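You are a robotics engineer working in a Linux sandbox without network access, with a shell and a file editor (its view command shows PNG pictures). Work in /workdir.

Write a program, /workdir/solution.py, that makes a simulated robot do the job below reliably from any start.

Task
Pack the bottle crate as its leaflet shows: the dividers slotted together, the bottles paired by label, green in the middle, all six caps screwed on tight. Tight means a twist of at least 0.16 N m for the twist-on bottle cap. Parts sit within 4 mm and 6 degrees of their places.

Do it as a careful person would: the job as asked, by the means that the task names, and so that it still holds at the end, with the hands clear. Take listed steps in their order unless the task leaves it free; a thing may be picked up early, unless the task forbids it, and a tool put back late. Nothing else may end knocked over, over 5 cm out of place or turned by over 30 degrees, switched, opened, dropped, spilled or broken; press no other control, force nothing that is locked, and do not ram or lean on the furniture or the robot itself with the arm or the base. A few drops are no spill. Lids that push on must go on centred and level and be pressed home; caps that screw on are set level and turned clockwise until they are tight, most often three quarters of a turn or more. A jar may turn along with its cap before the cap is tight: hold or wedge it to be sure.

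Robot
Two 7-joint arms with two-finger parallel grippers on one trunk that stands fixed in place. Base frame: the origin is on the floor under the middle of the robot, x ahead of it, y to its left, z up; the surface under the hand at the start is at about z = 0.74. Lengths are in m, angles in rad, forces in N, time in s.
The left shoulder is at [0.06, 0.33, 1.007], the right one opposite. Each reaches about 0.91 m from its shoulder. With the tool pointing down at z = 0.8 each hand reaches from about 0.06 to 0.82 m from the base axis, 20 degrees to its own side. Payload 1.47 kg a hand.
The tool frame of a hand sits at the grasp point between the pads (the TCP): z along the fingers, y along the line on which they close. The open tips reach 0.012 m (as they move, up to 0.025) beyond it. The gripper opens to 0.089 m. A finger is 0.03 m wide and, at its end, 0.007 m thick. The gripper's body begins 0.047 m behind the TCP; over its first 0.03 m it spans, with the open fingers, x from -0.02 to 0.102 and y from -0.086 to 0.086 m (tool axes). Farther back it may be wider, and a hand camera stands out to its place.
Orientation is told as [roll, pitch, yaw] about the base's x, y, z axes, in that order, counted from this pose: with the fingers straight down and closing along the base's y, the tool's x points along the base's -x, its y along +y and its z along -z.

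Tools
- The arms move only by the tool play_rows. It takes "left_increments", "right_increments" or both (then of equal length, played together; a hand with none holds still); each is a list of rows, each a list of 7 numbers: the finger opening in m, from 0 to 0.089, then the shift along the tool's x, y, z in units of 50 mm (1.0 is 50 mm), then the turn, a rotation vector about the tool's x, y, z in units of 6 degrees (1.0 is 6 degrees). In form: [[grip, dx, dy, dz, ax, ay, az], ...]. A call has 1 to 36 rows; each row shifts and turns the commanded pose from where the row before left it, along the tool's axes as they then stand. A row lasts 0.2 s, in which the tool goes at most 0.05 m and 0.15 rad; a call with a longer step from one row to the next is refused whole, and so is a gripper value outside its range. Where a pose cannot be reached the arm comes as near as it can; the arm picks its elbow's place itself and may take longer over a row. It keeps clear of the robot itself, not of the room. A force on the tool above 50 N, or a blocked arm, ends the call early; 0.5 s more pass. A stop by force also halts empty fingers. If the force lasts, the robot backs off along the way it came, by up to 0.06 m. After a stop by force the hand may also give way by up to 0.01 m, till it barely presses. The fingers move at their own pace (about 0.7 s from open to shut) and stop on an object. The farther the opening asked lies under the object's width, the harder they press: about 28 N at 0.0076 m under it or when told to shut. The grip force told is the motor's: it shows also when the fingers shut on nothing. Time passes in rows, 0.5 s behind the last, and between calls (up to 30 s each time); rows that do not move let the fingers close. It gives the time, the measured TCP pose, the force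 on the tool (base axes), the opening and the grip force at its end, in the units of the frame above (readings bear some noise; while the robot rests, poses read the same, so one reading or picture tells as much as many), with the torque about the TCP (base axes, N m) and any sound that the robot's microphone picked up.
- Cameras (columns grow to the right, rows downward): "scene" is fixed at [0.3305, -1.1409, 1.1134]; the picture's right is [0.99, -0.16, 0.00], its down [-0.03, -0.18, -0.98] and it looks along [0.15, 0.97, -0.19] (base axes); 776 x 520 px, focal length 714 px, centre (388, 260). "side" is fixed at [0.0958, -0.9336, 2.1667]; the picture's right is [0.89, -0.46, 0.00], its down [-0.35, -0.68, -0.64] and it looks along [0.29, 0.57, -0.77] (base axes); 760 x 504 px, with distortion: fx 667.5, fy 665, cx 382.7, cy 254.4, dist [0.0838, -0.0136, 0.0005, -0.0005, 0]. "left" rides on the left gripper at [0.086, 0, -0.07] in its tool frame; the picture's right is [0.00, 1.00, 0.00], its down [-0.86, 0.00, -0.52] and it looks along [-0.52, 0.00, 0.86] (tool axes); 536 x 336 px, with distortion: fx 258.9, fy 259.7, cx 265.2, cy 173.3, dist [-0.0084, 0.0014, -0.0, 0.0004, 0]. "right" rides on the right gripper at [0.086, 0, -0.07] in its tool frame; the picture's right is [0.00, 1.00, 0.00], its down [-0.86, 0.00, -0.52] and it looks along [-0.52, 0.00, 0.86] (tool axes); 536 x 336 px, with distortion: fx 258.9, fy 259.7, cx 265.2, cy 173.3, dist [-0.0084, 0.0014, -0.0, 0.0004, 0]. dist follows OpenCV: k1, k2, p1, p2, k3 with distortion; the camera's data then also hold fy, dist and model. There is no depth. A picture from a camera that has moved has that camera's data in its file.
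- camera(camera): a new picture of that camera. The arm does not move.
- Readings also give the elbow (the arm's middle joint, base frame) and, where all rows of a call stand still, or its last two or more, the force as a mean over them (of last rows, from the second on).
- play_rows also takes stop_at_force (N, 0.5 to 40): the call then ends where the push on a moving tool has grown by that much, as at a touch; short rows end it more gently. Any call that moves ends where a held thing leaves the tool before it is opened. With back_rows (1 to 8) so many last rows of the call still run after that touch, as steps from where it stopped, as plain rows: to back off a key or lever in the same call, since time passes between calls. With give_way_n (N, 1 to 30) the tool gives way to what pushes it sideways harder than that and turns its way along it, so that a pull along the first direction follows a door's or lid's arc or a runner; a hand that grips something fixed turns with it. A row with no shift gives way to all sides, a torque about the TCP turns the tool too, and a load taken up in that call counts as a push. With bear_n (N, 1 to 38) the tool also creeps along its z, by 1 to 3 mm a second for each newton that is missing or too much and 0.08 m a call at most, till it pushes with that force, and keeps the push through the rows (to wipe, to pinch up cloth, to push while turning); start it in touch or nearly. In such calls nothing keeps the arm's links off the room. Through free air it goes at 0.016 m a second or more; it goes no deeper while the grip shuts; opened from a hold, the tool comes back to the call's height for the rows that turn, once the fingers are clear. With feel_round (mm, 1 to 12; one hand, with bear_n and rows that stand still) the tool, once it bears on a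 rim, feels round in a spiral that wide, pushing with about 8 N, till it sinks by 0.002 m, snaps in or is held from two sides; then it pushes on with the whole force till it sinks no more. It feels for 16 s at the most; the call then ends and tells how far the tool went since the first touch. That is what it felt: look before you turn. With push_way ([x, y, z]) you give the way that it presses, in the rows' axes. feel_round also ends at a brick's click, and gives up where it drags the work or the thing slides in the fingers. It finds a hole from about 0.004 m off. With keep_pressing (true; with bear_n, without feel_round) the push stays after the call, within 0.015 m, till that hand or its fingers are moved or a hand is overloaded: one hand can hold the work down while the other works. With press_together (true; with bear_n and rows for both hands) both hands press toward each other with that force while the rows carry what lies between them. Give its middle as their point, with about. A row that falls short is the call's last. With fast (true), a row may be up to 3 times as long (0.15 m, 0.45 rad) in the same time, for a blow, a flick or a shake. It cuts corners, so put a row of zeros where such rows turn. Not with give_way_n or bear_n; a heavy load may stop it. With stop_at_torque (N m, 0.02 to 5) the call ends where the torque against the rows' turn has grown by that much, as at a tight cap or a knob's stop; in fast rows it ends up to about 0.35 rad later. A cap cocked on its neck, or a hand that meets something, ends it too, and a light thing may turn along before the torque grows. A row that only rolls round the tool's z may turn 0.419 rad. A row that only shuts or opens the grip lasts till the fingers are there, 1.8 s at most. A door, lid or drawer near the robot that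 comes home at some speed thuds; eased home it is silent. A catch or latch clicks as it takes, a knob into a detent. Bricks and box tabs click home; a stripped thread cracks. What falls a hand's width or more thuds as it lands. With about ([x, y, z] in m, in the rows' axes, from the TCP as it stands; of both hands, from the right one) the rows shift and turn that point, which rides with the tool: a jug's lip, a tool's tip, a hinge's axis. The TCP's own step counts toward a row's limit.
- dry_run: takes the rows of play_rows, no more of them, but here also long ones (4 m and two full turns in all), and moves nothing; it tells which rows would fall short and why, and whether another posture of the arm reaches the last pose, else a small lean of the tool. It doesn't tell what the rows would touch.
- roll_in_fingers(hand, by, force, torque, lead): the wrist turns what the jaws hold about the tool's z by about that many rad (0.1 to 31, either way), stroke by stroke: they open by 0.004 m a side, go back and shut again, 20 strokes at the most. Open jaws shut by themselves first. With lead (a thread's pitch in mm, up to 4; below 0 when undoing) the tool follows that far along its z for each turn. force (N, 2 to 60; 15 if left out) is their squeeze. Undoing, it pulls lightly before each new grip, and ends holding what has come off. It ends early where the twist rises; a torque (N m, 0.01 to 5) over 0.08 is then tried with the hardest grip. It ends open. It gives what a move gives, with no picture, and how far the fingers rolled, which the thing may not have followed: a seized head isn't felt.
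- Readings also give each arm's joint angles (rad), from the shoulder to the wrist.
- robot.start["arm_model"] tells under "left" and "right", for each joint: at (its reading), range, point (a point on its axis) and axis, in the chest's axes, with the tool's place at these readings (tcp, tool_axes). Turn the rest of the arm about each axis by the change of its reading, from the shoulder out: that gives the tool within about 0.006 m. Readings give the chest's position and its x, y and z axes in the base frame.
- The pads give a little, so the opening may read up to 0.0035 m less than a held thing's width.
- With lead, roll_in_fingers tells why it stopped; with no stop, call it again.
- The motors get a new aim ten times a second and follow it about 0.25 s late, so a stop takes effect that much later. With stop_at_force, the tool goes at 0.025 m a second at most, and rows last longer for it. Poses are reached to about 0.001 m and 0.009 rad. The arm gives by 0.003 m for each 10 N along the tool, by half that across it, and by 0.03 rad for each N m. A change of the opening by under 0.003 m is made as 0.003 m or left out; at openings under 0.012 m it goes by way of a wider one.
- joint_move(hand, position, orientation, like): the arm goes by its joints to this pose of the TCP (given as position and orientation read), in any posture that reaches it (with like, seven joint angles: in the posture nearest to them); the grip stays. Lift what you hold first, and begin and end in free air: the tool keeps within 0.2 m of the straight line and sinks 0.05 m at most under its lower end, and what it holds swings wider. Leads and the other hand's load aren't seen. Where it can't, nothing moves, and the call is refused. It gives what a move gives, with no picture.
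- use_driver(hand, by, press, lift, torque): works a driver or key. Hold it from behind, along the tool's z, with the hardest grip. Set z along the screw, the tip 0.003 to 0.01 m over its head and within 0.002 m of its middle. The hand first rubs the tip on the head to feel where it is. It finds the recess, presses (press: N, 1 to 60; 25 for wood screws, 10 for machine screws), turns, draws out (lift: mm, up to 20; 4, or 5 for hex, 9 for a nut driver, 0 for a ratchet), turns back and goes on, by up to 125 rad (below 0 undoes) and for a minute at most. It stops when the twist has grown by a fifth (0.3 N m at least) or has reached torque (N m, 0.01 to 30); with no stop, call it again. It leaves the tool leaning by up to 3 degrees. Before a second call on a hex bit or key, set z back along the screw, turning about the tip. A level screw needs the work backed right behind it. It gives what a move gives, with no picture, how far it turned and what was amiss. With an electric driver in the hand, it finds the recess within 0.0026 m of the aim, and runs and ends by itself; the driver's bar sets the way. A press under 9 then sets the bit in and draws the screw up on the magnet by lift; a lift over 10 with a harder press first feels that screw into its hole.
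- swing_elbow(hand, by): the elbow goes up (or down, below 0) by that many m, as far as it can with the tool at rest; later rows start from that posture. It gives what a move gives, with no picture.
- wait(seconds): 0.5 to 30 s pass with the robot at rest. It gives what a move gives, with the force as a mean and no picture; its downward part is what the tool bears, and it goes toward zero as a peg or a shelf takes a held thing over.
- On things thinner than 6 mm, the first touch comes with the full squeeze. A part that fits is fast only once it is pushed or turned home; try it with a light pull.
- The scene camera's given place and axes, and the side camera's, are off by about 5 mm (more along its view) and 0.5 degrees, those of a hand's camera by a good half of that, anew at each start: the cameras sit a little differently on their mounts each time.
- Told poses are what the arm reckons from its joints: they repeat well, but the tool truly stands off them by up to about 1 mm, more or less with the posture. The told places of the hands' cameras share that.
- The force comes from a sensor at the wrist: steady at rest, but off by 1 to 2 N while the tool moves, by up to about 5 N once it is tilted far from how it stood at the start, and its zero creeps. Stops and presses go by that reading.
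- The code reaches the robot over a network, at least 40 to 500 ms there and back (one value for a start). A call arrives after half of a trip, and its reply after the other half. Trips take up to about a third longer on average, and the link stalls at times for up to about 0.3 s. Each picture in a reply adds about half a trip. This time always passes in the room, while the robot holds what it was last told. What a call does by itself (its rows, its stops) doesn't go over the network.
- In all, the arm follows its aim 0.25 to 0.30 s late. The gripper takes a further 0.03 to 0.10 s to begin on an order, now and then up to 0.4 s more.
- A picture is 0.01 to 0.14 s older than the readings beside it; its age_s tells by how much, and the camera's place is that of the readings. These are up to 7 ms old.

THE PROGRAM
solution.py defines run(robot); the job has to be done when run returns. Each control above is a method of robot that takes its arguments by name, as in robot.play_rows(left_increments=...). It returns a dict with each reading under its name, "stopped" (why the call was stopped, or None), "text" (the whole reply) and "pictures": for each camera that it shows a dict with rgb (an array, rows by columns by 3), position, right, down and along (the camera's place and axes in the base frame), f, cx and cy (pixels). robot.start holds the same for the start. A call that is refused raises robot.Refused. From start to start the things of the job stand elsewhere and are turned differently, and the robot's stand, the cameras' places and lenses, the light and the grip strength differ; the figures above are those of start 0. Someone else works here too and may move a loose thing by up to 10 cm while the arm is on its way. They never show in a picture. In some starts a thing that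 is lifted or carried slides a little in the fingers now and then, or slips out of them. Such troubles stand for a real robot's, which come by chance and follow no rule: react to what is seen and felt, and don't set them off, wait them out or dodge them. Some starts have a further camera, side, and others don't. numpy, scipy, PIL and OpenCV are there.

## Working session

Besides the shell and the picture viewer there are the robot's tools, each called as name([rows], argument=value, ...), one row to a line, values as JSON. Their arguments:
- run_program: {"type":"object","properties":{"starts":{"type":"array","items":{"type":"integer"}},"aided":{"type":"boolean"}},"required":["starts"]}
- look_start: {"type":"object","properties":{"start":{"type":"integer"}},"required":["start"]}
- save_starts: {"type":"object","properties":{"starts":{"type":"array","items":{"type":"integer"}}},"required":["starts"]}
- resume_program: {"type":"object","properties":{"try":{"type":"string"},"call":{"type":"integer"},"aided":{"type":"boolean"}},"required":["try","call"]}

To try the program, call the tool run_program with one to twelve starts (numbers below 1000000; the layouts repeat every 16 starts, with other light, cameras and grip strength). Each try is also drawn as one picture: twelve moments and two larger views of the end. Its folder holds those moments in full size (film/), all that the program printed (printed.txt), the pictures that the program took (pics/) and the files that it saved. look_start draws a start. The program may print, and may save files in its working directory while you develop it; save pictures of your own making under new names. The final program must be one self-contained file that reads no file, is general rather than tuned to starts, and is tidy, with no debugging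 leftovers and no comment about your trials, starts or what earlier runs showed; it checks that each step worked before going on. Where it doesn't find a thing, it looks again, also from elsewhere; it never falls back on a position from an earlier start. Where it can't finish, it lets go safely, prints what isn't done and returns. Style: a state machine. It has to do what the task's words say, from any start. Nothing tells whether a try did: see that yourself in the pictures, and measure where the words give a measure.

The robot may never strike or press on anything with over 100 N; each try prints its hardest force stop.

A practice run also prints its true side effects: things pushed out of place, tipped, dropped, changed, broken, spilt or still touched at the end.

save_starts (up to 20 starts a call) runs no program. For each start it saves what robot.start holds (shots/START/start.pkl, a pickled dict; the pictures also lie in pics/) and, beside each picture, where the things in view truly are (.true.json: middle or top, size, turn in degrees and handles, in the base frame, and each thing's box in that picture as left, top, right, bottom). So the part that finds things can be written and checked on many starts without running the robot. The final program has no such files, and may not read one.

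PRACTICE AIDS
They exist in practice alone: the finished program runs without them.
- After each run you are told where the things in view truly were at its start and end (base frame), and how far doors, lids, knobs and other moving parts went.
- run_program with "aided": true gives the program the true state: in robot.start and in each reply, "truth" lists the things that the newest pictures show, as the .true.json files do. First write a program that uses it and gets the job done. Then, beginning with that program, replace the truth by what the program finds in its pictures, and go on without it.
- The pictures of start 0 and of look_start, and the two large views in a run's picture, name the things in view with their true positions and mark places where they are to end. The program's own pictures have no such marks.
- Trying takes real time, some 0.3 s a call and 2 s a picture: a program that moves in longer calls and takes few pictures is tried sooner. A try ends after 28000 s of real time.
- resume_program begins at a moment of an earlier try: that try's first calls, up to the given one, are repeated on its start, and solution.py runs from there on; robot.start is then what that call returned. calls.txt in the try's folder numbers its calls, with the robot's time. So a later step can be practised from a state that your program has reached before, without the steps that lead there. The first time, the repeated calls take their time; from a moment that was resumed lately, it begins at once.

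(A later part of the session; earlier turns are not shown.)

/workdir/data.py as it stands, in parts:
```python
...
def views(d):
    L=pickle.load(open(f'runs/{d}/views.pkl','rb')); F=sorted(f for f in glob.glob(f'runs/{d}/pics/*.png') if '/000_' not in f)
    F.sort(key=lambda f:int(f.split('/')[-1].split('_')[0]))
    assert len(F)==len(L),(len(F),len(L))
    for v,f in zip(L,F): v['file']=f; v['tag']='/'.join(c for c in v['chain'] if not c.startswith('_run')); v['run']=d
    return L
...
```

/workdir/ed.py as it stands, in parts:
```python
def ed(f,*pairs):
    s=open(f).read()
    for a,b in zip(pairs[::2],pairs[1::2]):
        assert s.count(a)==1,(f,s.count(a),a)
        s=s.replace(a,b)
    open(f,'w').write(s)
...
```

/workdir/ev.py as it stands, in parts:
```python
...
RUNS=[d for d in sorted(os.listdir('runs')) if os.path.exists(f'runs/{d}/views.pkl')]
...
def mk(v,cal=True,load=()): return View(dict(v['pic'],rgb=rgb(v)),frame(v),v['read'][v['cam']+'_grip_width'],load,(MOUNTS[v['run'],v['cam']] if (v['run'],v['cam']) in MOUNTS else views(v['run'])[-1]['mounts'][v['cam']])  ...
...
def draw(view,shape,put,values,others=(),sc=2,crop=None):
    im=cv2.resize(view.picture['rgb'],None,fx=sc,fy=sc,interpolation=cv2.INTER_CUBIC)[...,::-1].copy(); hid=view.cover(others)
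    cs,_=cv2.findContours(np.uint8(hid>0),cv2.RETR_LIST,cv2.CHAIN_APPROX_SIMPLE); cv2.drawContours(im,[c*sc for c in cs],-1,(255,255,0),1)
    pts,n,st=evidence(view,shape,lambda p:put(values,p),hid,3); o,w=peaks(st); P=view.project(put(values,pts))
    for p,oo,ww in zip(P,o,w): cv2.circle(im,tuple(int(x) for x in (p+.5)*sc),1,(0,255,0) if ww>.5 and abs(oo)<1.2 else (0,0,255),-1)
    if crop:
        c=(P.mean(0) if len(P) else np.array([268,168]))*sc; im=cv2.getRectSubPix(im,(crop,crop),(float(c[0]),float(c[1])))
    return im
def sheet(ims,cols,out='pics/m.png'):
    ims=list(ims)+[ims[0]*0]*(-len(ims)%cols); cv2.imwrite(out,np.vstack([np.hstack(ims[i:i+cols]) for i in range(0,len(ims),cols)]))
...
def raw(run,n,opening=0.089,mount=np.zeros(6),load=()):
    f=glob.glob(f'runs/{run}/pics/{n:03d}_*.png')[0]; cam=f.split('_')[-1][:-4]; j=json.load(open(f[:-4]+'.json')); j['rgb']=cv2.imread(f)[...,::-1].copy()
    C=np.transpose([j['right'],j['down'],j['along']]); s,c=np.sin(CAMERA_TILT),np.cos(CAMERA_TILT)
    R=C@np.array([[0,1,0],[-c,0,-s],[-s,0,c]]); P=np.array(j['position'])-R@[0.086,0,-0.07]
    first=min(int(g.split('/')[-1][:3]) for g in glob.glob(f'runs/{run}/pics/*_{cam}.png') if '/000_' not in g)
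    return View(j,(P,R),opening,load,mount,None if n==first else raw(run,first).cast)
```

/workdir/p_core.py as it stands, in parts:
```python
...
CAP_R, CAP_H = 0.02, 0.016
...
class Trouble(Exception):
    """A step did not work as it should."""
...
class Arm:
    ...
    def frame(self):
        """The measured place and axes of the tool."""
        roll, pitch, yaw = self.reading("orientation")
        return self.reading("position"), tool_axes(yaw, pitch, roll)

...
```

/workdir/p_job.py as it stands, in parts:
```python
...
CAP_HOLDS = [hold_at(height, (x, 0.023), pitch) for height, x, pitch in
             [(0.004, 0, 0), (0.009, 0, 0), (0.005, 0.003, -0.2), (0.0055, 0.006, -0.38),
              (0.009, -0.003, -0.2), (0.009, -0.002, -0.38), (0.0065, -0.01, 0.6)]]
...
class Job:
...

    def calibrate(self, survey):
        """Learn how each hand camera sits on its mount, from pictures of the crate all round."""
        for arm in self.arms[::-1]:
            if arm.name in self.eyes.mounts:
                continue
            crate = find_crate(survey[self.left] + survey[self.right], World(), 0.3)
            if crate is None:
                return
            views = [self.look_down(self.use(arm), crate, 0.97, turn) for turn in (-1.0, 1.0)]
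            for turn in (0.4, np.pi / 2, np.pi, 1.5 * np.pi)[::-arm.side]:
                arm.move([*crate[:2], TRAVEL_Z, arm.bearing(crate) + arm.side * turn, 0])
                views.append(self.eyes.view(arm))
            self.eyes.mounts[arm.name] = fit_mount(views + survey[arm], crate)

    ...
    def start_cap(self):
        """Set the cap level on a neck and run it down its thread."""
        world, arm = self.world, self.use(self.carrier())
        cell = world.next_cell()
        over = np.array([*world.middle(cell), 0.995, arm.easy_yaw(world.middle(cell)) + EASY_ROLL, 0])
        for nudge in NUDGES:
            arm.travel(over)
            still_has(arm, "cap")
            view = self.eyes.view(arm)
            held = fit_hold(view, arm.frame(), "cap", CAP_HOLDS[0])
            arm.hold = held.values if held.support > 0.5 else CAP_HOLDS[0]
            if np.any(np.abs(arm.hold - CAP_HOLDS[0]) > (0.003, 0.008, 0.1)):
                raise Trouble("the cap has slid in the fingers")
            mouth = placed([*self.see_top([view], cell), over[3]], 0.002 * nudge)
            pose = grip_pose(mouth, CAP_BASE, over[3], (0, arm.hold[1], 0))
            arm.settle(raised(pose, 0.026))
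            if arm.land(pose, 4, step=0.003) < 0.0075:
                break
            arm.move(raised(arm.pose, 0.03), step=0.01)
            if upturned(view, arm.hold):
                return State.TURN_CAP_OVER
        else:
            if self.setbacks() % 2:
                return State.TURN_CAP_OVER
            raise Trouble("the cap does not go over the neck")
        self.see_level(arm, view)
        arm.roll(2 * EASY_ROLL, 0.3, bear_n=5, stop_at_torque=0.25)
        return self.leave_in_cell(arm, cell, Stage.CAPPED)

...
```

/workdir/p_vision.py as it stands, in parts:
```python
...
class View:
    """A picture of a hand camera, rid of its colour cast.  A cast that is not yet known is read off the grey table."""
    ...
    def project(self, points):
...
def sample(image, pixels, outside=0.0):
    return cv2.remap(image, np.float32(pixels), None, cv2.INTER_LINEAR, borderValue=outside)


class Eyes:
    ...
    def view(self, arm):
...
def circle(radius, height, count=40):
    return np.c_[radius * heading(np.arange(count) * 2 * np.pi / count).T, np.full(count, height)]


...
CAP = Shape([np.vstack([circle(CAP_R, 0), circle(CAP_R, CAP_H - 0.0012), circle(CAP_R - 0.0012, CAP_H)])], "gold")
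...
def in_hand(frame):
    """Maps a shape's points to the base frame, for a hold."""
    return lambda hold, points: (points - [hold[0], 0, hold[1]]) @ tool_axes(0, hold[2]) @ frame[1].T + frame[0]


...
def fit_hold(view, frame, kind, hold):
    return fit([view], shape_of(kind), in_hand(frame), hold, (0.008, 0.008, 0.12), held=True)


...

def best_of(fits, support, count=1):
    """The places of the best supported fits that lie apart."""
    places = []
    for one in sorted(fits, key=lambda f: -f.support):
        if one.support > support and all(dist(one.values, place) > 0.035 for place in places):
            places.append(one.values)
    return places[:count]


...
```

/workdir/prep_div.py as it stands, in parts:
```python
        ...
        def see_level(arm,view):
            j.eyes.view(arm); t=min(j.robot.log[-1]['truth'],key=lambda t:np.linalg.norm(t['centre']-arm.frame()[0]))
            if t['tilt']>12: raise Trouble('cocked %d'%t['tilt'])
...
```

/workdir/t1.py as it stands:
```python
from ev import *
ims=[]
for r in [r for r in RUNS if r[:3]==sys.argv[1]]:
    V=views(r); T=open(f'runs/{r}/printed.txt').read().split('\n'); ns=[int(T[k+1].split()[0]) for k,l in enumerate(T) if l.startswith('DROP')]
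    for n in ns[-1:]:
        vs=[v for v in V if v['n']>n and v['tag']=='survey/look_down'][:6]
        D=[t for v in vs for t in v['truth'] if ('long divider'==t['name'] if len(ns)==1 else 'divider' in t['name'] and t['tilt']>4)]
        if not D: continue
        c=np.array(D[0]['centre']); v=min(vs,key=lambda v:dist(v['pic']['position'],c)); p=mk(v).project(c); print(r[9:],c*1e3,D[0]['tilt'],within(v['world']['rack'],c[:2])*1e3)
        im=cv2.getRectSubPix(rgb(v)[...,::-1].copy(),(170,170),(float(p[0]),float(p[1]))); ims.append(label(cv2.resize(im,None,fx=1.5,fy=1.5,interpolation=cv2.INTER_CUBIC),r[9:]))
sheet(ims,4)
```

```bash
cd /workdir && cat ev.py && ls runs/025_start2009 runs/025_start2009/pics | head -30 && grep -h "see_level\|after_roll\|OFFSET" runs/027_*/printed.txt | grep "PIC\|OFFSET" | head -70
```

```text
import sys,os,time,copy; from data import *
exec(open('p_core.py').read()+open('p_vision.py').read())
np.set_printoptions(precision=2,suppress=True,linewidth=200)
RUNS=[d for d in sorted(os.listdir('runs')) if os.path.exists(f'runs/{d}/views.pkl')]
KIND={'ripe mango bottle':'red','green mango bottle':'green','mango milk bottle':'blue','twist-on bottle cap':'cap'}
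def frame(v,h=None):
    h=h or v['cam']; r,p,y=v['read'][h+'_orientation']; return np.array(v['read'][h+'_position']),tool_axes(y,p,r)
MOUNTS=pickle.load(open('mounts.pkl','rb')) if os.path.exists('mounts.pkl') else {}
@functools.cache
def cast_of(run,cam):
    v=[v for v in views(run) if v['cam']==cam][0]; return View(dict(v['pic'],rgb=rgb(v)),frame(v),v['read'][cam+'_grip_width'],(),np.zeros(6),None).cast
def mk(v,cal=True,load=()): return View(dict(v['pic'],rgb=rgb(v)),frame(v),v['read'][v['cam']+'_grip_width'],load,(MOUNTS[v['run'],v['cam']] if (v['run'],v['cam']) in MOUNTS else views(v['run'])[-1]['mounts'][v['cam']]) if cal else np.zeros(6),cast_of(v['run'],v['cam']))
def world(v):
    w=v['world']; return World(crate=w['crate'],rack=w['rack'],racked=w['racked'],fitted=w['fitted'],loose=[Thing(k,xy) for k,xy in w['loose']],stage={k:Stage(s) for k,s in w['stage'].items()})
def draw(view,shape,put,values,others=(),sc=2,crop=None):
    im=cv2.resize(view.picture['rgb'],None,fx=sc,fy=sc,interpolation=cv2.INTER_CUBIC)[...,::-1].copy(); hid=view.cover(others)
    cs,_=cv2.findContours(np.uint8(hid>0),cv2.RETR_LIST,cv2.CHAIN_APPROX_SIMPLE); cv2.drawContours(im,[c*sc for c in cs],-1,(255,255,0),1)
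    pts,n,st=evidence(view,shape,lambda p:put(values,p),hid,3); o,w=peaks(st); P=view.project(put(values,pts))
    for p,oo,ww in zip(P,o,w): cv2.circle(im,tuple(int(x) for x in (p+.5)*sc),1,(0,255,0) if ww>.5 and abs(oo)<1.2 else (0,0,255),-1)
    if crop:
        c=(P.mean(0) if len(P) else np.array([268,168]))*sc; im=cv2.getRectSubPix(im,(crop,crop),(float(c[0]),float(c[1])))
    return im
def sheet(ims,cols,out='pics/m.png'):
    ims=list(ims)+[ims[0]*0]*(-len(ims)%cols); cv2.imwrite(out,np.vstack([np.hstack(ims[i:i+cols]) for i in range(0,len(ims),cols)]))
def label(im,t): cv2.putText(im,t,(2,12),0,0.42,(0,255,255)); return im
import json
def raw(run,n,opening=0.089,mount=np.zeros(6),load=()):
    f=glob.glob(f'runs/{run}/pics/{n:03d}_*.png')[0]; cam=f.split('_')[-1][:-4]; j=json.load(open(f[:-4]+'.json')); j['rgb']=cv2.imread(f)[...,::-1].copy()
    C=np.transpose([j['right'],j['down'],j['along']]); s,c=np.sin(CAMERA_TILT),np.cos(CAMERA_TILT)
    R=C@np.array([[0,1,0],[-c,0,-s],[-s,0,c]]); P=np.array(j['position'])-R@[0.086,0,-0.07]
    first=min(int(g.split('/')[-1][:3]) for g in glob.glob(f'runs/{run}/pics/*_{cam}.png') if '/000_' not in g)
    return View(j,(P,R),opening,load,mount,None if n==first else raw(run,first).cast)
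runs/025_start2009:
calls.txt
film
film.png
pics
printed.txt
solution.py

runs/025_start2009/pics:
314_right.json
314_right.png
238 PIC left place_bottle/after_roll/leave_in_cell 
256 PIC left place_bottle/after_roll/leave_in_cell 
273 PIC left place_bottle/after_roll/leave_in_cell 
293 PIC left place_bottle/after_roll/leave_in_cell 
311 PIC left place_bottle/after_roll/leave_in_cell 
328 PIC left place_bottle/after_roll/leave_in_cell 
OFFSET 5.4
350 PIC right start_cap/see_level held? twist-on bottle cap [ 0.1  0.1 19. ] tilt 0
352 PIC right start_cap/after_roll held? twist-on bottle cap [ 0.2 -0.3 18. ] tilt 0
356 PIC right start_cap/after_roll/leave_in_cell 
OFFSET 3.7
372 PIC right start_cap/see_level held? twist-on bottle cap [ 1.5  0.4 19.1] tilt 0
374 PIC right start_cap/after_roll held? twist-on bottle cap [ 1.6  0.  18.7] tilt 0
378 PIC right start_cap/after_roll/leave_in_cell 
OFFSET 4.7
399 PIC right start_cap/see_level held? twist-on bottle cap [ 0.8  0.5 19.1] tilt 0
401 PIC right start_cap/after_roll held? twist-on bottle cap [ 1.3 -0.5 18.4] tilt 0
405 PIC right start_cap/after_roll/leave_in_cell 
OFFSET -5.5
426 PIC right start_cap/see_level held? twist-on bottle cap [ 1.4  0.2 17.8] tilt 0
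428 PIC right start_cap/after_roll held? twist-on bottle cap [ 0.6 -0.4 17. ] tilt 0
432 PIC right start_cap/after_roll/leave_in_cell 
OFFSET -3.2
453 PIC right start_cap/see_level held? twist-on bottle cap [ 0.7  0.5 19.8] tilt 0
455 PIC right start_cap/after_roll held? twist-on bottle cap [ 0.2 -0.1 20.1] tilt 0
459 PIC right start_cap/after_roll/leave_in_cell 
OFFSET -3.6
480 PIC right start_cap/see_level held? twist-on bottle cap [ 0.2  0.1 18.6] tilt 0
482 PIC right start_cap/after_roll held? twist-on bottle cap [ 0.7  0.4 17.9] tilt 0
486 PIC right start_cap/after_roll/leave_in_cell 
222 PIC left place_bottle/after_roll/leave_in_cell 
240 PIC left place_bottle/after_roll/leave_in_cell 
259 PIC left place_bottle/after_roll/leave_in_cell 
280 PIC left place_bottle/after_roll/leave_in_cell 
296 PIC left place_bottle/after_roll/leave_in_cell 
311 PIC left place_bottle/after_roll/leave_in_cell 
OFFSET -4.7
335 PIC right start_cap/see_level held? twist-on bottle cap [-0.2 -0.1 19.7] tilt 0
337 PIC right start_cap/after_roll held? twist-on bottle cap [-0.4 -0.1 18.9] tilt 0
341 PIC right start_cap/after_roll/leave_in_cell 
OFFSET 4.0
357 PIC right start_cap/see_level held? twist-on bottle cap [ 1.6 -0.  16.7] tilt 0
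359 PIC right start_cap/after_roll held? twist-on bottle cap [ 1.9 -0.2 16.1] tilt 1
363 PIC right start_cap/after_roll/leave_in_cell 
OFFSET 4.0
383 PIC right start_cap/see_level held? twist-on bottle cap [ 0.7 -0.2 19.1] tilt 0
385 PIC right start_cap/after_roll held? twist-on bottle cap [ 0.3  0.  18.3] tilt 0
389 PIC right start_cap/after_roll/leave_in_cell 
OFFSET -5.3
410 PIC right start_cap/see_level held? twist-on bottle cap [ 0.6  0.4 15.8] tilt 0
412 PIC right start_cap/after_roll held? twist-on bottle cap [ 0.6  0.3 14.9] tilt 1
416 PIC right start_cap/after_roll/leave_in_cell 
OFFSET 3.1
431 PIC right start_cap/see_level held? twist-on bottle cap [ 0.9  0.3 18. ] tilt 1
433 PIC right start_cap/after_roll held? twist-on bottle cap [ 0.2  0.2 18. ] tilt 0
437 PIC right start_cap/after_roll/leave_in_cell 
OFFSET 1.9
452 PIC right start_cap/see_level held? twist-on bottle cap [ 0.1 -0.1 18.9] tilt 0
454 PIC right start_cap/after_roll held? twist-on bottle cap [ 0.7  0.2 18.2] tilt 0
458 PIC right start_cap/after_roll/leave_in_cell 
204 PIC left place_bottle/after_roll/leave_in_cell 
219 PIC left place_bottle/after_roll/leave_in_cell 
239 PIC left place_bottle/after_roll/leave_in_cell 
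255 PIC left place_bottle/after_roll/leave_in_cell 
272 PIC left place_bottle/after_roll/leave_in_cell 
291 PIC left place_bottle/after_roll/leave_in_cell 
OFFSET 2.1
308 PIC right start_cap/see_level held? twist-on bottle cap [-0.1  0.  19.6] tilt 0
310 PIC right start_cap/after_roll held? twist-on bottle cap [-0.4 -0.1 18.8] tilt 0
314 PIC right start_cap/after_roll/leave_in_cell 
```

```bash
cd /workdir && cat ev_drop.py ev_neg.py dv.sh pm.py; ls runs | tail -30
```

```text
from ev import *
exec(open('p_job.py').read())
np.set_printoptions(precision=3)
class R: start=pickle.load(open('shots/7/start.pkl','rb'))
def cases(pre):
    if '026' in pre:
        V=[v for v in views('023_start1013') if 128<v['n']<142]; yield '1013',[mk(v) for v in V],world(V[-1]),[.619,-.158,.756]
        yield '2002',[raw('024_start2002',n) for n in (203,205,207,211,214,216)],World(crate=np.array([.569,.001,0]),rack=np.array([.711,-.215,0]),fitted=1),[.743,-.216,.767]
    for r in [r for r in RUNS if r[:3] in pre]:
        V=views(r); T=open(f'runs/{r}/printed.txt').read().split('\n')
        for n in [int(T[k+1].split()[0]) for k,l in enumerate(T) if l.startswith('DROP')]:
            vs=[v for v in V if v['n']>n and v['tag']=='survey/look_down'][:6]
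            D=[t['centre']+[t['tilt']] for v in vs for t in v['truth'] if 'divider' in t['name'] and t['tilt']>4]
            yield f'{r[:3]}_{r[9:]}n{n}',[mk(v) for v in vs],world(vs[-1]),D[:1]
def job(X,W):
    j=Job(R); j.eyes.mounts=dict(left=0,right=0); W.extent=np.zeros((3,2)); j.world=W
    for a in j.arms: a.pose=a.rest.copy()
    return j,j.take_stock(X)
if __name__=='__main__':
  for name,X,W,D in cases(sys.argv[1:]):
    j,m=job(X,W); w=j.world; g=''
    if w.dropped is not None:
        try: g=j.edge_grip(j.arms); g='%s %s %.3f'%(g[0].name[0],g[1][3:],g[2])
        except Trouble: g='NO GRIP'
    print(name,D,m or '',w.dropped,g,'rack',(w.rack-W.rack).round(3))
from ev_drop import *
n=0
for r in [r for r in RUNS if r[:3] in('019','021','023')]:
    V=views(r)[:6]; X=[mk(v) for v in V]; W=world([v for v in views(r) if v['world']['crate'] is not None][0]); W.loose=[]
    for W.fitted in (0,1):
        d=find_dropped(X,W); n+=1
        if d is not None: print(r,W.fitted,d,fit_dropped(X,W,d).support,slit_contrast(X,W.next_divider(),d),within(W.rack,d[:2]))
print(n,'checked')
for r in runs/$1_*; do echo "== ${r##*start}: $(sed '/^SKIP_DIV/q' $r/printed.txt | grep -E '^[A-Z_]+: |^DROP|pick_divider_up/jaws|pass_divider/jaws|FIT dropped|divider in the fingers \[' | sed -E 's/^([0-9]+) [0-9]+ [a-z_\/]*(pass|up)[a-z_]*\/jaws ([LR]).* w ([0-9.]+) .*/\1 \2 \3 \4/; s/PICK_DIVIDER_UP/P/; s/TAKE_DIVIDER/T/; s/FIT_DIVIDER/F/; s/the //g; s/ *FIT (dropped|long|short) divider//; s/ doubt.*//; s/  +/ /g; s/(\.[0-9]{3})[0-9]/\1/g; s/ something on their way down//' | cut -c1-56 | uniq | tr '\n' '|')"; done
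import sys,cv2,glob,numpy as np
# pm.py run cols x0 x1 y0 y1 scale n...
d=sys.argv[1]; cols,x0,x1,y0,y1=map(int,sys.argv[2:7]); sc=float(sys.argv[7]); ims=[]
for n in sys.argv[8:]:
    im=cv2.resize(cv2.imread(glob.glob(f'runs/{d}/pics/{int(n):03d}_*.png')[0])[y0:y1,x0:x1],None,fx=sc,fy=sc,interpolation=cv2.INTER_CUBIC); cv2.putText(im,n,(2,12),0,0.45,(0,255,255)); ims.append(im)
ims+=[ims[0]*0]*(-len(ims)%cols); cv2.imwrite('pics/m.png',np.vstack([np.hstack(ims[i:i+cols]) for i in range(0,len(ims),cols)]))
023_start6
024_start2000
024_start2001
024_start2002
024_start2003
024_start2004
024_start2005
024_start2006
024_start2007
024_start2008
024_start2009
024_start2010
024_start2011
025_start2009
026_start0
026_start1
026_start2
026_start3
026_start4
026_start5
026_start6
026_start7
027_start10
027_start11
027_start12
027_start13
027_start14
027_start15
027_start8
027_start9
```

```bash
cd /workdir && cat > ev_lev.py <<'E'
from ev import *
np.set_printoptions(precision=4,suppress=True)
ims=[]
def both(view,hold):
    fits=[fit_hold(view,view.frame,'cap',hold+[0,0,s]) for s in (0,-0.25,0.25,-0.5,0.5)]
    b=max(fits,key=lambda f:f.support)
    return fits[0],b
H=np.array([0,0.027,0.])
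for r in [r for r in RUNS if r[:3]=='027']:
    for v in views(r):
        if v['tag']=='start_cap/see_level':
            X=mk(v); a,b=both(X,H)
            print(r,v['n'],a.values,'%.2f'%a.support,b.values,'%.2f'%b.support)
            if len(ims)<5: ims.append(draw(X,CAP,in_hand(X.frame),a.values,crop=400))
for run,n in (('024_start2009',310),('025_start2009',314)):
    f=glob.glob(f'runs/{run}/pics/{n:03d}_*.png')[0]
    X=raw(run,n,0.039); X2=raw('024_start2009',310,0.039)
    X=View(X.picture,X.frame,0.039,(),np.zeros(6),X2.cast)
    a,b=both(X,H); print(run,a.values,a.support,b.values,b.support); ims.append(draw(X,CAP,in_hand(X.frame),b.values,crop=400))
sheet(ims,4)
E
python3 ev_lev.py
```

```text
027_start10 350 [-0.0004  0.0265 -0.0061] 0.73 [-0.0001  0.0248 -0.0737] 0.74
027_start10 372 [ 0.001   0.0267 -0.0132] 0.90 [ 0.0012  0.0253 -0.0736] 0.91
027_start10 399 [0.0003 0.0271 0.0121] 0.86 [0.0003 0.0271 0.0121] 0.86
027_start10 426 [0.0008 0.0258 0.0066] 0.88 [0.0008 0.0258 0.0066] 0.88
027_start10 453 [0.     0.0275 0.0016] 0.90 [0.     0.0275 0.0016] 0.90
027_start10 480 [ 0.0007  0.0257 -0.0128] 0.86 [ 0.0018  0.0231 -0.099 ] 0.88
027_start11 335 [-0.0016  0.0291  0.0399] 0.66 [-0.0007  0.0317  0.1472] 0.66
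027_start11 357 [0.0006 0.0248 0.0154] 0.88 [0.0006 0.0248 0.0154] 0.88
027_start11 383 [-0.0005  0.0286  0.0586] 0.79 [-0.0005  0.0286  0.0586] 0.79
027_start11 410 [-0.0004  0.0239  0.0063] 0.91 [-0.0004  0.0239  0.0063] 0.91
027_start11 431 [0.0002 0.0262 0.0109] 0.89 [0.0002 0.0262 0.0109] 0.89
027_start11 452 [-0.001   0.0273  0.0046] 0.72 [ 0.0012  0.0227 -0.1273] 0.80
027_start12 308 [-0.0016  0.0276 -0.0155] 0.79 [-0.0016  0.0276 -0.0155] 0.79
027_start12 329 [-0.0014  0.0269 -0.0739] 0.88 [-0.0012  0.0259 -0.1121] 0.90
027_start12 356 [-0.0022  0.0282  0.0067] 0.90 [-0.0022  0.0282  0.0067] 0.90
027_start12 382 [-0.0012  0.0259 -0.031 ] 0.88 [-0.0012  0.0259 -0.031 ] 0.88
027_start12 409 [-0.002   0.0271  0.0033] 0.92 [-0.002   0.0271  0.0033] 0.92
027_start12 431 [-0.0002  0.0254 -0.0361] 0.89 [-0.0002  0.0254 -0.0361] 0.89
027_start8 318 [-0.0002  0.0264 -0.0061] 0.72 [ 0.0005  0.0245 -0.0739] 0.74
027_start8 345 [-0.0009  0.0264 -0.0082] 0.90 [-0.0005  0.025  -0.0596] 0.90
027_start8 372 [ 0.0004  0.0253 -0.0076] 0.86 [ 0.0004  0.0253 -0.0076] 0.86
027_start8 399 [0.0006 0.0229 0.0171] 0.86 [ 0.0014  0.0212 -0.04  ] 0.88
027_start8 424 [0.0009 0.0261 0.002 ] 0.92 [0.0009 0.0261 0.002 ] 0.92
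027_start8 453 [ 0.0003  0.0252 -0.0164] 0.90 [ 0.0003  0.0252 -0.0164] 0.90
024_start2009 [0.0039 0.0271 0.0368] 0.6833333333333333 [ 0.0063  0.0221 -0.1439] 0.7457627118644068
025_start2009 [0.0042 0.0235 0.0585] 0.6271186440677966 [0.0042 0.0235 0.0585] 0.6271186440677966
```

View /workdir/pics/m.png

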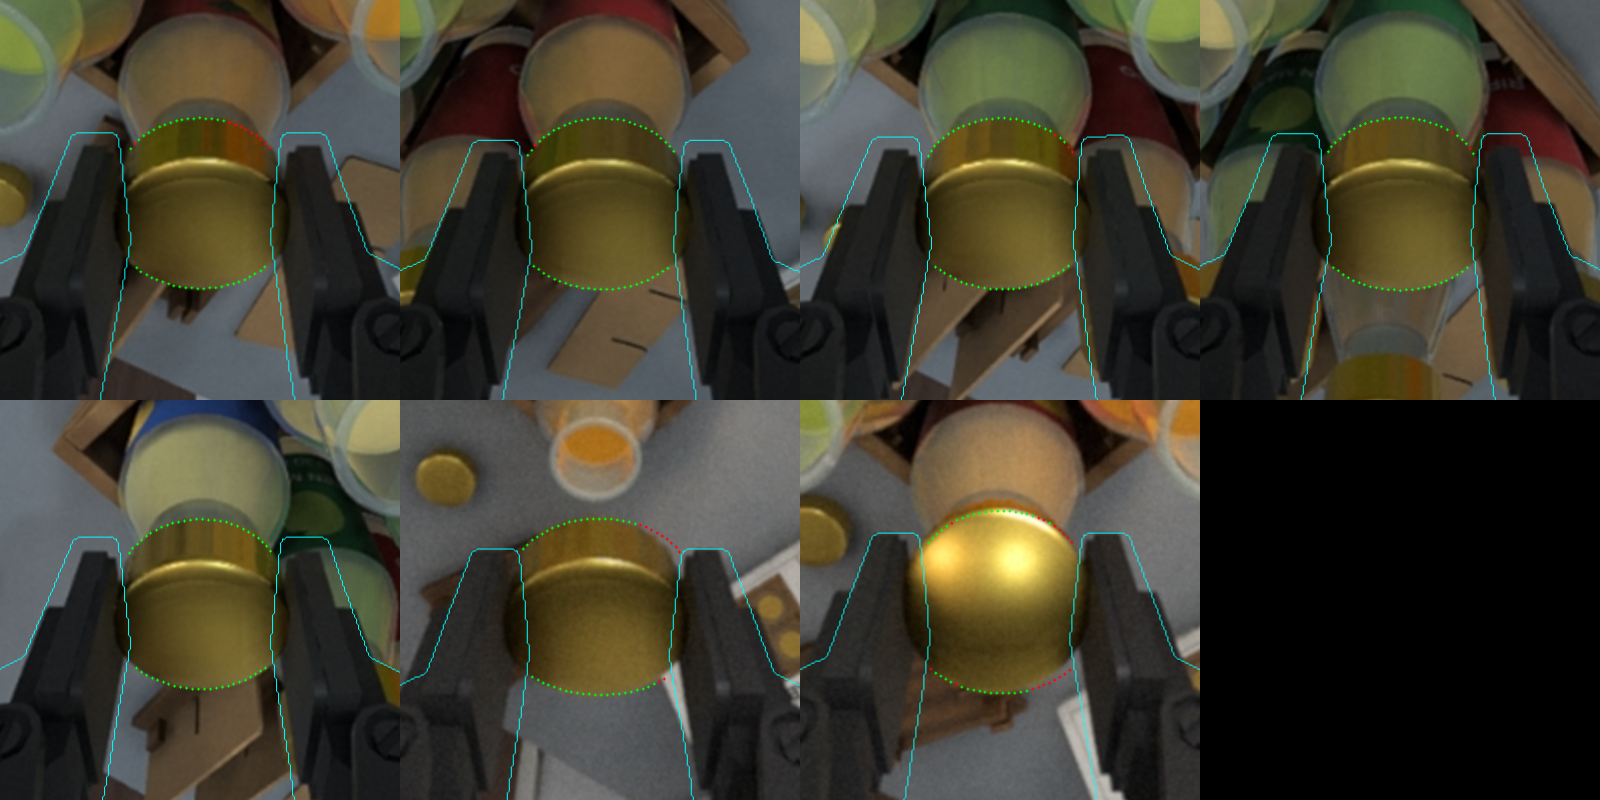

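```bash
cd /workdir && cat > ev_lev.py <<'E'
from ev import *
np.set_printoptions(precision=4,suppress=True)
H=np.array([0,0.027,0.])
def shading(view,hold):
    """Log brightness along a held cap, up its side and across its top."""
    rings=[(CAP_R,h) for h in np.linspace(0.002,CAP_H,14)]+[(r,CAP_H) for r in np.linspace(CAP_R-0.001,0.006,14)]
    lines=np.stack([in_hand(view.frame)(hold,circle(*ring)[np.arange(-3,4)]) for ring in rings])
    return np.log(sample(view.rgb,view.project(lines))[...,:2].mean((1,2))+3)
def cmp(A,B):
    a=fit_hold(A,A.frame,'cap',H); b=fit_hold(B,B.frame,'cap',a.values)
    p,q=shading(A,a.values),shading(B,b.values)
    rid=lambda p:np.argmax(2*p[2:-2]-p[:-4]-p[4:])+2
    return 'corr %.2f sd %.2f ridge %d %d  dh %s sup %.2f %.2f'%(np.corrcoef(p,q)[0,1],np.std(p-q),rid(p),rid(q),b.values-a.values,a.support,b.support)
for r in [r for r in RUNS if r[:3]>='027']:
    V=views(r)
    for i,v in enumerate(V):
        if v['tag']=='start_cap/see_level': print(r,v['n'],cmp(mk(V[i-1]),mk(v)))
X=raw('025_start2009',314,0.039); X2=raw('024_start2009',310,0.039)
X=View(X.picture,X.frame,0.039,(),np.zeros(6),X2.cast); print(cmp(X2,X))
E
python3 ev_lev.py
```

```text
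027_start10 350 corr -0.44 sd 0.09 ridge 13 11  dh [-0.0011 -0.0001  0.0117] sup 0.91 0.78
027_start10 372 corr 0.96 sd 0.01 ridge 11 11  dh [-0.0009  0.0005 -0.0177] sup 0.76 0.90
027_start10 399 corr -0.57 sd 0.11 ridge 13 11  dh [-0.0013  0.0004  0.0081] sup 0.81 0.86
027_start10 426 corr 0.92 sd 0.03 ridge 11 11  dh [-0.0018  0.0008 -0.0259] sup 0.69 0.88
027_start10 453 corr 0.94 sd 0.05 ridge 11 11  dh [-0.0007 -0.001  -0.0261] sup 0.86 0.90
027_start10 480 corr 1.00 sd 0.01 ridge 11 11  dh [-0.0017  0.0009 -0.0497] sup 0.59 0.86
027_start11 335 corr -0.75 sd 0.10 ridge 13 11  dh [-0.0002  0.0007  0.0021] sup 0.79 0.66
027_start11 357 corr 0.58 sd 0.11 ridge 11 11  dh [0.0004 0.0011 0.0209] sup 0.73 0.82
027_start11 383 corr 0.97 sd 0.01 ridge 11 16  dh [-0.0004  0.0018  0.0423] sup 0.84 0.75
027_start11 410 corr -0.43 sd 0.07 ridge 11 13  dh [-0.0001  0.0002 -0.0105] sup 0.75 0.91
027_start11 431 corr 0.98 sd 0.05 ridge 11 11  dh [0.     0.0006 0.0046] sup 0.84 0.86
027_start11 452 corr -0.54 sd 0.07 ridge 11 13  dh [-0.0035  0.0028 -0.0191] sup 0.59 0.72
027_start12 308 corr 0.43 sd 0.03 ridge 8 11  dh [ 0.0001 -0.0002  0.0017] sup 0.90 0.79
027_start12 329 corr 0.12 sd 0.03 ridge 13 11  dh [ 0.0001 -0.0008 -0.0532] sup 0.79 0.88
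027_start12 356 corr 1.00 sd 0.00 ridge 11 15  dh [-0.0001  0.0001  0.0069] sup 0.89 0.87
027_start12 382 corr 0.86 sd 0.01 ridge 11 13  dh [-0.0008 -0.0002 -0.0225] sup 0.82 0.87
027_start12 409 corr -0.37 sd 0.19 ridge 11 13  dh [-0.0002  0.0006 -0.0133] sup 0.82 0.92
027_start12 431 corr 0.08 sd 0.04 ridge 11 14  dh [-0.0008 -0.0009 -0.0439] sup 0.63 0.89
027_start8 318 corr 0.11 sd 0.05 ridge 13 11  dh [ 0.0004 -0.0008 -0.0132] sup 0.83 0.72
027_start8 345 corr 0.58 sd 0.02 ridge 12 11  dh [-0.0002  0.      0.0304] sup 0.79 0.90
027_start8 372 corr -0.19 sd 0.21 ridge 13 11  dh [-0.0004 -0.0002  0.0006] sup 0.84 0.86
027_start8 399 corr -0.00 sd 0.04 ridge 13 11  dh [-0.0013  0.0012  0.0149] sup 0.78 0.86
027_start8 424 corr 0.98 sd 0.05 ridge 11 11  dh [-0.0003 -0.0003  0.0126] sup 0.78 0.92
027_start8 453 corr 0.99 sd 0.01 ridge 11 11  dh [-0.001   0.0001 -0.0378] sup 0.60 0.88
corr 0.63 sd 0.09 ridge 11 11  dh [ 0.0006 -0.0033  0.0503] sup 0.68 0.59
```

```bash
cd /workdir && sed -i 's/np.arange(-3,4)/np.arange(17,24)/' ev_lev.py && python3 ev_lev.py | cut -c1-60
```

```text
027_start10 350 corr 0.75 sd 0.12 ridge 13 12  dh [-0.0011 -
027_start10 372 corr 0.97 sd 0.05 ridge 13 13  dh [-0.0009  
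027_start10 399 corr 0.98 sd 0.03 ridge 13 13  dh [-0.0013  
027_start10 426 corr 0.80 sd 0.10 ridge 14 13  dh [-0.0018  
027_start10 453 corr 0.94 sd 0.06 ridge 14 14  dh [-0.0007 -
027_start10 480 corr 0.87 sd 0.11 ridge 14 13  dh [-0.0017  
027_start11 335 corr 0.94 sd 0.06 ridge 14 14  dh [-0.0002  
027_start11 357 corr 0.91 sd 0.07 ridge 12 13  dh [0.0004 0.
027_start11 383 corr 0.81 sd 0.11 ridge 13 14  dh [-0.0004  
027_start11 410 corr 1.00 sd 0.02 ridge 13 13  dh [-0.0001  
027_start11 431 corr 0.99 sd 0.03 ridge 13 13  dh [0.     0.
027_start11 452 corr 0.54 sd 0.15 ridge 15 14  dh [-0.0035  
027_start12 308 corr 0.97 sd 0.04 ridge 12 12  dh [ 0.0001 -
027_start12 329 corr 0.92 sd 0.07 ridge 12 13  dh [ 0.0001 -
027_start12 356 corr 0.97 sd 0.05 ridge 13 13  dh [-0.0001  
027_start12 382 corr 0.84 sd 0.10 ridge 13 12  dh [-0.0008 -
027_start12 409 corr 0.99 sd 0.03 ridge 13 13  dh [-0.0002  
027_start12 431 corr 0.65 sd 0.16 ridge 14 12  dh [-0.0008 -
027_start8 318 corr 0.94 sd 0.05 ridge 13 13  dh [ 0.0004 -0
027_start8 345 corr 0.98 sd 0.03 ridge 12 12  dh [-0.0002  0
027_start8 372 corr 0.95 sd 0.05 ridge 13 12  dh [-0.0004 -0
027_start8 399 corr 0.80 sd 0.11 ridge 12 13  dh [-0.0013  0
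027_start8 424 corr 0.97 sd 0.04 ridge 12 13  dh [-0.0003 -0
027_start8 453 corr 0.92 sd 0.08 ridge 13 13  dh [-0.001   0
corr 0.34 sd 0.21 ridge 13 19  dh [ 0.0006 -0.0033  0.0503] 
```

```bash
cd /workdir && cat > ev_lev2.py <<'E'
from ev import *
H=np.array([0,0.027,0.])
def glint(view,hold):
    heights=np.arange(-0.001,0.03,0.001)
    lines=np.stack([in_hand(view.frame)(hold,circle(CAP_R,h)[17:24]) for h in heights])
    p=np.log(sample(view.rgb,view.project(lines))[...,:2].mean((1,2))+3)
    r=np.minimum(p[3:-3]-p[:-6],p[3:-3]-p[6:]); k=np.argmax(r); o=r.copy(); o[max(k-4,0):k+5]=-1
    return round(heights[3:-3][k]*1e3),r[k],o.max()
for r in [r for r in RUNS if r[:3] in('019','021','022','023','027')]:
    out=[]
    for v in views(r):
        if v['tag'].endswith('start_cap') or v['tag']=='start_cap/see_level':
            X=mk(v); f=fit_hold(X,X.frame,'cap',H); out.append(glint(X,f.values if f.support>.5 else H))
    if out: o=np.array(out); print(r,o[:,0].astype(int),'min ridge %.2f min margin %.2f'%(o[:,1].min(),(o[:,1]-o[:,2]).min()))
X=raw('025_start2009',314,0.039); X2=raw('024_start2009',310,0.039)
X=View(X.picture,X.frame,0.039,(),np.zeros(6),X2.cast)
for x in X2,X: print(glint(x,fit_hold(x,x.frame,'cap',H).values))
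E
python3 ev_lev2.py
```

```text
019_start400 [15 16 15 15 15 15] min ridge 0.52 min margin 0.52
019_start404 [16 15 15 15] min ridge 0.36 min margin 0.35
019_start414 [15 15 16 15 16 16] min ridge 0.36 min margin 0.35
019_start421 [16 16 15 16 16 16] min ridge 0.49 min margin 0.47
019_start439 [16 15 17 16 16 16] min ridge 0.57 min margin 0.56
019_start456 [16 15 16 15 16 16] min ridge 0.48 min margin 0.48
019_start470 [14 14 14 15 15 15] min ridge 0.33 min margin 0.33
019_start495 [15 15 16 19 13 17] min ridge 0.47 min margin 0.46
019_start497 [15 16 15 15 16 17] min ridge 0.31 min margin 0.30
019_start514 [17 15 15 15 15 15 17] min ridge 0.51 min margin 0.51
019_start531 [15 16 16 18 16 17] min ridge 0.52 min margin 0.52
021_start404 [16 16 16 17 16 16] min ridge 0.40 min margin 0.39
021_start556 [16 16 16 20 17 16] min ridge 0.50 min margin 0.50
021_start612 [15 15 16 15 16 18] min ridge 0.39 min margin 0.38
021_start617 [15 15 16 17 16 16] min ridge 0.54 min margin 0.53
021_start634 [16 15 15 15 15 15] min ridge 0.41 min margin 0.40
021_start651 [15 14 17 15 18 17] min ridge 0.38 min margin 0.38
021_start669 [16 16 15 20 16 18] min ridge 0.49 min margin 0.48
021_start686 [15 16 15 16 16 15] min ridge 0.42 min margin 0.42
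021_start693 [15 15 15 17 16 15] min ridge 0.41 min margin 0.40
021_start706 [16 16 16 16 16 18] min ridge 0.51 min margin 0.51
021_start727 [16 15 16 16 15 16] min ridge 0.55 min margin 0.55
021_start744 [16 16 17 16 16 16] min ridge 0.53 min margin 0.53
023_start1001 [15 16 15 16 15 15] min ridge 0.39 min margin 0.38
023_start1002 [16 15 16 16 16 16] min ridge 0.56 min margin 0.56
023_start1011 [15 15 16 18 16 18] min ridge 0.51 min margin 0.51
023_start1012 [15 17 15 17 15 17] min ridge 0.44 min margin 0.43
023_start1015 [16 15 16 15 16 15] min ridge 0.46 min margin 0.46
023_start1019 [16 16 15 16 16 16] min ridge 0.58 min margin 0.58
023_start15 [14 14 17 15 17 17] min ridge 0.48 min margin 0.48
023_start2 [16 15 16 15 16 16] min ridge 0.55 min margin 0.54
023_start3 [15 15 16 15 16 16] min ridge 0.55 min margin 0.55
023_start5 [16 16 15 18 17 17] min ridge 0.45 min margin 0.44
023_start6 [15 14 15 15 25 25 15 18 14] min ridge 0.04 min margin 0.01
027_start10 [16 16 16 16 16 16 16 16 17 18 16 17 18 16 17 17 16] min ridge 0.52 min margin 0.52
027_start11 [16 17 17 15 16 16 16 17 16 16 16 16 16 19 16] min ridge 0.42 min margin 0.42
027_start12 [15 15 15 16 16 16 16 16 16 15 16 17 16 17 15] min ridge 0.41 min margin 0.42
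027_start8 [16 16 15 15 16 16 16 15 16 15 16 16 16 16 16 16 15] min ridge 0.50 min margin 0.50
(16, np.float32(0.4446082), np.float32(0.0073280334))
(2, np.float32(0.060709476), np.float32(0.023717403))
```

```bash
cd /workdir && grep -n "start_cap.*held?\|^[A-Z_]*: " runs/023_start6/printed.txt | cut -c1-150; cat ed.py; cat > /tmp/e.py <<'E'
import sys; sys.path.insert(0,'/workdir')
from ed import *
ed('p_vision.py','''def best_of(fits''','''def level(view, hold):
    """Whether a held cap's top edge glints at the height where a level cap has it."""
    arcs = np.stack([circle(CAP_R, CAP_H + rise)[17:24] for rise in np.linspace(-0.007, 0.008, 16)])
    brightness = np.log(sample(view.rgb, view.project(in_hand(view.frame)(hold, arcs)))[..., :2].mean((1, 2)) + 3)
    return np.max(brightness[3:-3] - np.maximum(brightness[:-6], brightness[6:])) > 0.17


def best_of(fits''')
ed('p_job.py','''            view = self.eyes.view(arm)
            held = fit_hold(view, arm.frame(), "cap", CAP_HOLDS[0])
            arm.hold = held.values if held.support > 0.5 else CAP_HOLDS[0]
''','''            view = self.see_cap(arm)
''','''        self.see_level(arm, view)
''','''        if not level(self.see_cap(arm), arm.hold):
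            raise Trouble("the cap has tipped on the neck")
''','''    def calibrate(self''','''    def see_cap(self, arm):
        """See with the hand's own camera how it holds its cap, and return that view."""
        view = self.eyes.view(arm)
        held = fit_hold(view, arm.frame(), "cap", CAP_HOLDS[0])
        arm.hold = held.values if held.support > 0.5 else CAP_HOLDS[0]
        return view

    def calibrate(self''')
E
python3 /tmp/e.py; ./dv.sh 027; python3 ev_drop.py 026 027
```

```text
57:SET_CRATE: stopped in row 8 (right hand): the held thing left the tool; the commanded pose is now the measured one
230:TAKE_BOTTLE: the green bottle has left the fingers
345:309 PIC right start_cap held? twist-on bottle cap [-0.5  0.2 18. ] tilt 1
368:328 PIC right start_cap held? twist-on bottle cap [-1.1  0.5 19.4] tilt 0
392:348 PIC right start_cap held? twist-on bottle cap [ 0.2  0.1 18.4] tilt 0
416:368 PIC right start_cap held? twist-on bottle cap [-0.9 -0.6 15.7] tilt 1
441:389 PIC right start_cap held? twist-on bottle cap [-0.6 -0.1 18.9] tilt 180
442:START_CAP: the cap has slid in the fingers
476:421 PIC right start_cap held? twist-on bottle cap [ 0.6 -0.1 19. ] tilt 180
477:START_CAP: the cap has slid in the fingers
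514:456 PIC right start_cap held? twist-on bottle cap [ 0.3  0.2 18.8] tilt 0
537:475 PIC right start_cap held? twist-on bottle cap [ 0.4 -0.1 19.6] tilt 180
559:496 PIC left start_cap held? twist-on bottle cap [ 0.6 -0.7 20.2] tilt 1
def ed(f,*pairs):
    s=open(f).read()
    for a,b in zip(pairs[::2],pairs[1::2]):
        assert s.count(a)==1,(f,s.count(a),a)
        s=s.replace(a,b)
    open(f,'w').write(s)
def cut(f,start,end,new):
    s=open(f).read(); a=s.index(start); b=s.index(end,a); open(f,'w').write(s[:a]+new+s[b:])
1013 [0.619, -0.158, 0.756]  [ 0.619 -0.158  0.758  2.138  0.277  1.591] l [2.138 0.277] 0.072 rack [ 0.    -0.     0.005]
2002 [0.743, -0.216, 0.767]  [ 0.742 -0.212  0.768  1.572 -0.024  1.605] r [-4.711 -0.024] 0.072 rack [0. 0. 0.]
026_0n98 [[0.611, -0.121, 0.754, 88]] {'cap'} [ 0.611 -0.12   0.755  0.978  0.13   1.549] r [-5.305  0.13 ] 0.072 rack [-0.001 -0.    -0.008]
026_1n72 [[0.78, -0.271, 0.746, 98]]  [ 0.78  -0.272  0.747  1.558 -0.006  1.766] r [-4.726 -0.006] 0.089 rack [-0.    -0.    -0.003]
026_2n107 [[0.607, -0.169, 0.757, 90]] {'cap'} [ 0.607 -0.169  0.76   4.895  0.005  1.571] r [-1.388  0.005] 0.072 rack [0. 0. 0.]
026_2n206 [[0.779, -0.124, 0.741, 90]]  [ 0.779 -0.124  0.746  2.929  0.048  1.654] r [-0.213 -0.398] 0.072 rack [-0.    -0.001  0.   ]
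026_3n90 [[0.758, -0.191, 0.767, 90]]  [ 0.758 -0.192  0.769  1.453 -0.012  1.576] r [-4.83  -0.012] 0.072 rack [0. 0. 0.]
026_4n67 [[0.589, -0.201, 0.783, 30]]  [ 0.589 -0.201  0.783  5.274 -0.188  0.514] r [-4.151  0.188] 0.041 rack [ 0.001  0.001 -0.003]
026_5n70 [[0.624, -0.157, 0.784, 90]]  [ 0.624 -0.156  0.785  4.237 -0.492  1.551] r [-5.188  0.492] 0.072 rack [0. 0. 0.]
026_5n147 [[0.652, -0.226, 0.764, 91]]  [ 0.652 -0.224  0.766  5.068  0.249  1.59 ] r [-1.215  0.249] 0.072 rack [-0.001  0.     0.004]
026_6n105 []  None  rack [ 0.002 -0.    -0.015]
026_6n163 [[0.634, -0.1, 0.754, 115]]  [ 0.634 -0.1    0.755  3.22  -0.002  2.044] r [-3.063 -0.002] 0.065 rack [ 0.    -0.    -0.002]
026_7n93 []  None  rack [0. 0. 0.]
027_10n97 [[0.757, -0.088, 0.746, 98]]  [ 0.757 -0.087  0.746  1.764  0.006  1.753] l [1.764 0.356] 0.071 rack [0. 0. 0.]
027_11n135 [[0.765, -0.118, 0.761, 123]]  [ 0.766 -0.118  0.762  1.707 -0.036  2.147] NO GRIP rack [0. 0. 0.]
027_12n101 [[0.732, -0.311, 0.775, 31]]  None  rack [ 0.001  0.001 -0.008]
027_13n82 [[0.727, -0.317, 0.755, 116]]  [ 0.726 -0.317  0.757  1.439 -0.01   2.021] r [-4.844 -0.01 ] 0.066 rack [-0.    -0.001 -0.   ]
027_14n89 []  None  rack [0.001 0.    0.001]
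027_15n93 []  None  rack [ 0.001  0.001 -0.002]
027_8n115 [[0.729, -0.225, 0.775, 31]]  None  rack [ 0.001  0.    -0.007]
027_9n88 [[0.592, -0.076, 0.751, 73]]  [ 0.591 -0.075  0.752  4.381 -0.001  1.184] l [ 1.239 -0.349] 0.067 rack [0. 0. 0.]bash: ./dv.sh: Permission denied
```

```bash
cd /workdir; bash dv.sh 027; python3 t1.py 027
```

```text
== 10: DROP kind 1| [ 0.756 -0.088 0.747 1.768 -0.005 1.748] sup 0.96|135 up L 0.0|P: fingers did not get dropped divider| [ 0.788 -0.089 0.744 1.912 -0.021 1.634] sup 0.96|P: no hand can get at dropped divider| [ 0.788 -0.090 0.745 1.915 -0.034 1.651] sup 0.91|P: no hand can get at dropped divider|SKIP_DIVIDERS: yes|
== 11: SET_CRATE: cap is not seen|DROP kind 1|P: no hand can get at dropped divider|SKIP_DIVIDERS: yes|
== 12: T: stopped in row 3 (right hand): held thing left tool; |DROP kind 0|T: fingers closed to 0.000 m, which is no long divider|SKIP_DIVIDERS: yes|
== 13: DROP kind 0| [ 0.726 -0.316 0.755 1.431 0.004 2.016 ] sup 0.94|117 up R 0.056|125 pass L 0.012|126 pass R 0.088|P: long divider has left fingers|T: fingers closed to 0.000 m, which is no long divider|SKIP_DIVIDERS: yes|
== 14: SET_CRATE: crate is not seen|DROP kind 0| in fingers [-0.008 0.049 0.035] sup 0.33|F: long divider in fingers is not seen| in fingers [-0.008 0.048 0.036 ] sup 0.34|F: long divider in fingers is not seen| in fingers [-0.008 0.047 0.010] sup 0.66| in fingers [-0.009 0.045 0.016] sup 0.68| in fingers [-0.009 0.045 0.013] sup 0.68| in fingers [-0.008 0.045 0.019] sup 0.68| in fingers [-0.008 0.045 0.016] sup 0.69| in fingers [-0.009 0.045 0.013 ] sup 0.63|PUT_DOWN: divider does not go into its grooves| in fingers [-0.009 0.045 0.020] sup 0.70| in fingers [-0.009 0.045 0.015] sup 0.68| in fingers [-0.008 0.045 0.016] sup 0.72| in fingers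 [-0.010 0.045 0.011] sup 0.67| in fingers [-0.009 0.045 0.011] sup 0.66|
== 15: DROP kind 0|T: fingers met| [ 0.740 -0.185 0.768 1.574 0.002 0.878] sup 0.73|158 up R 0.002|159 up R 0.011| in fingers [-0.086 0.059 0.000] sup 0.77| in fingers [-0.086 0.058 0.000] sup 0.69| in fingers [-0.086 0.059 0.003] sup 0.69| in fingers [-0.086 0.059 -0.000] sup 0.70| in fingers [-0.086 0.059 0.001] sup 0.71| in fingers [-0.085 0.057 0.007 ] sup 0.72|F: divider does not go into its grooves| in fingers [-0.083 0.059 0.147] sup 0.76| in fingers [-0.083 0.059 0.148] sup 0.70| in fingers [-0.083 0.060 0.150] sup 0.71| in fingers [-0.082 0.059 0.156] sup 0.70| in fingers [-0.083 0.060 0.157] sup 0.72| in fingers [-0.083 0.060 0.158 ] sup 0.72|F: divider does not go into its grooves| in fingers [-0.081 0.058 0.301 ] sup 0.74|PUT_DOWN: divider's grooves are out of reach| in fingers [-0.080 0.059 0.301] sup 0.72|
== 8: SET_CRATE: cap is not seen|DROP kind 1|F: stopped in row 5 (right hand): held thing left tool; |T: fingers closed to 0.000 m, which is no long divider|SKIP_DIVIDERS: yes|
== 9: DROP kind 1| [ 0.592 -0.076 0.751 4.39 0.007 1.242] sup 0.94|126 up L 0.060|135 pass R 0.009|136 pass L 0.088|P: long divider has left fingers|RECOVER: right hand fell short by 0.031 m and 0.06 rad|T: fingers closed to 0.000 m, which is no long divider|SKIP_DIVIDERS: yes|
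10 [757. -88. 746.] 98 [87.75 20.71]
11 [ 765. -118.  761.] 123 [66.2  32.15]
12 [ 732. -311.  775.] 31 [16.64 -2.84]
13 [ 727. -317.  755.] 116 [77.38 -6.96]
14 [ 708. -205.  797.] 0 [35.49  9.17]
15 [ 734. -186.  779.] 1 [26.71 -6.91]
8 [ 729. -225.  775.] 31 [15.79  2.41]
9 [592. -76. 751.] 73 [-94.76  35.12]
```

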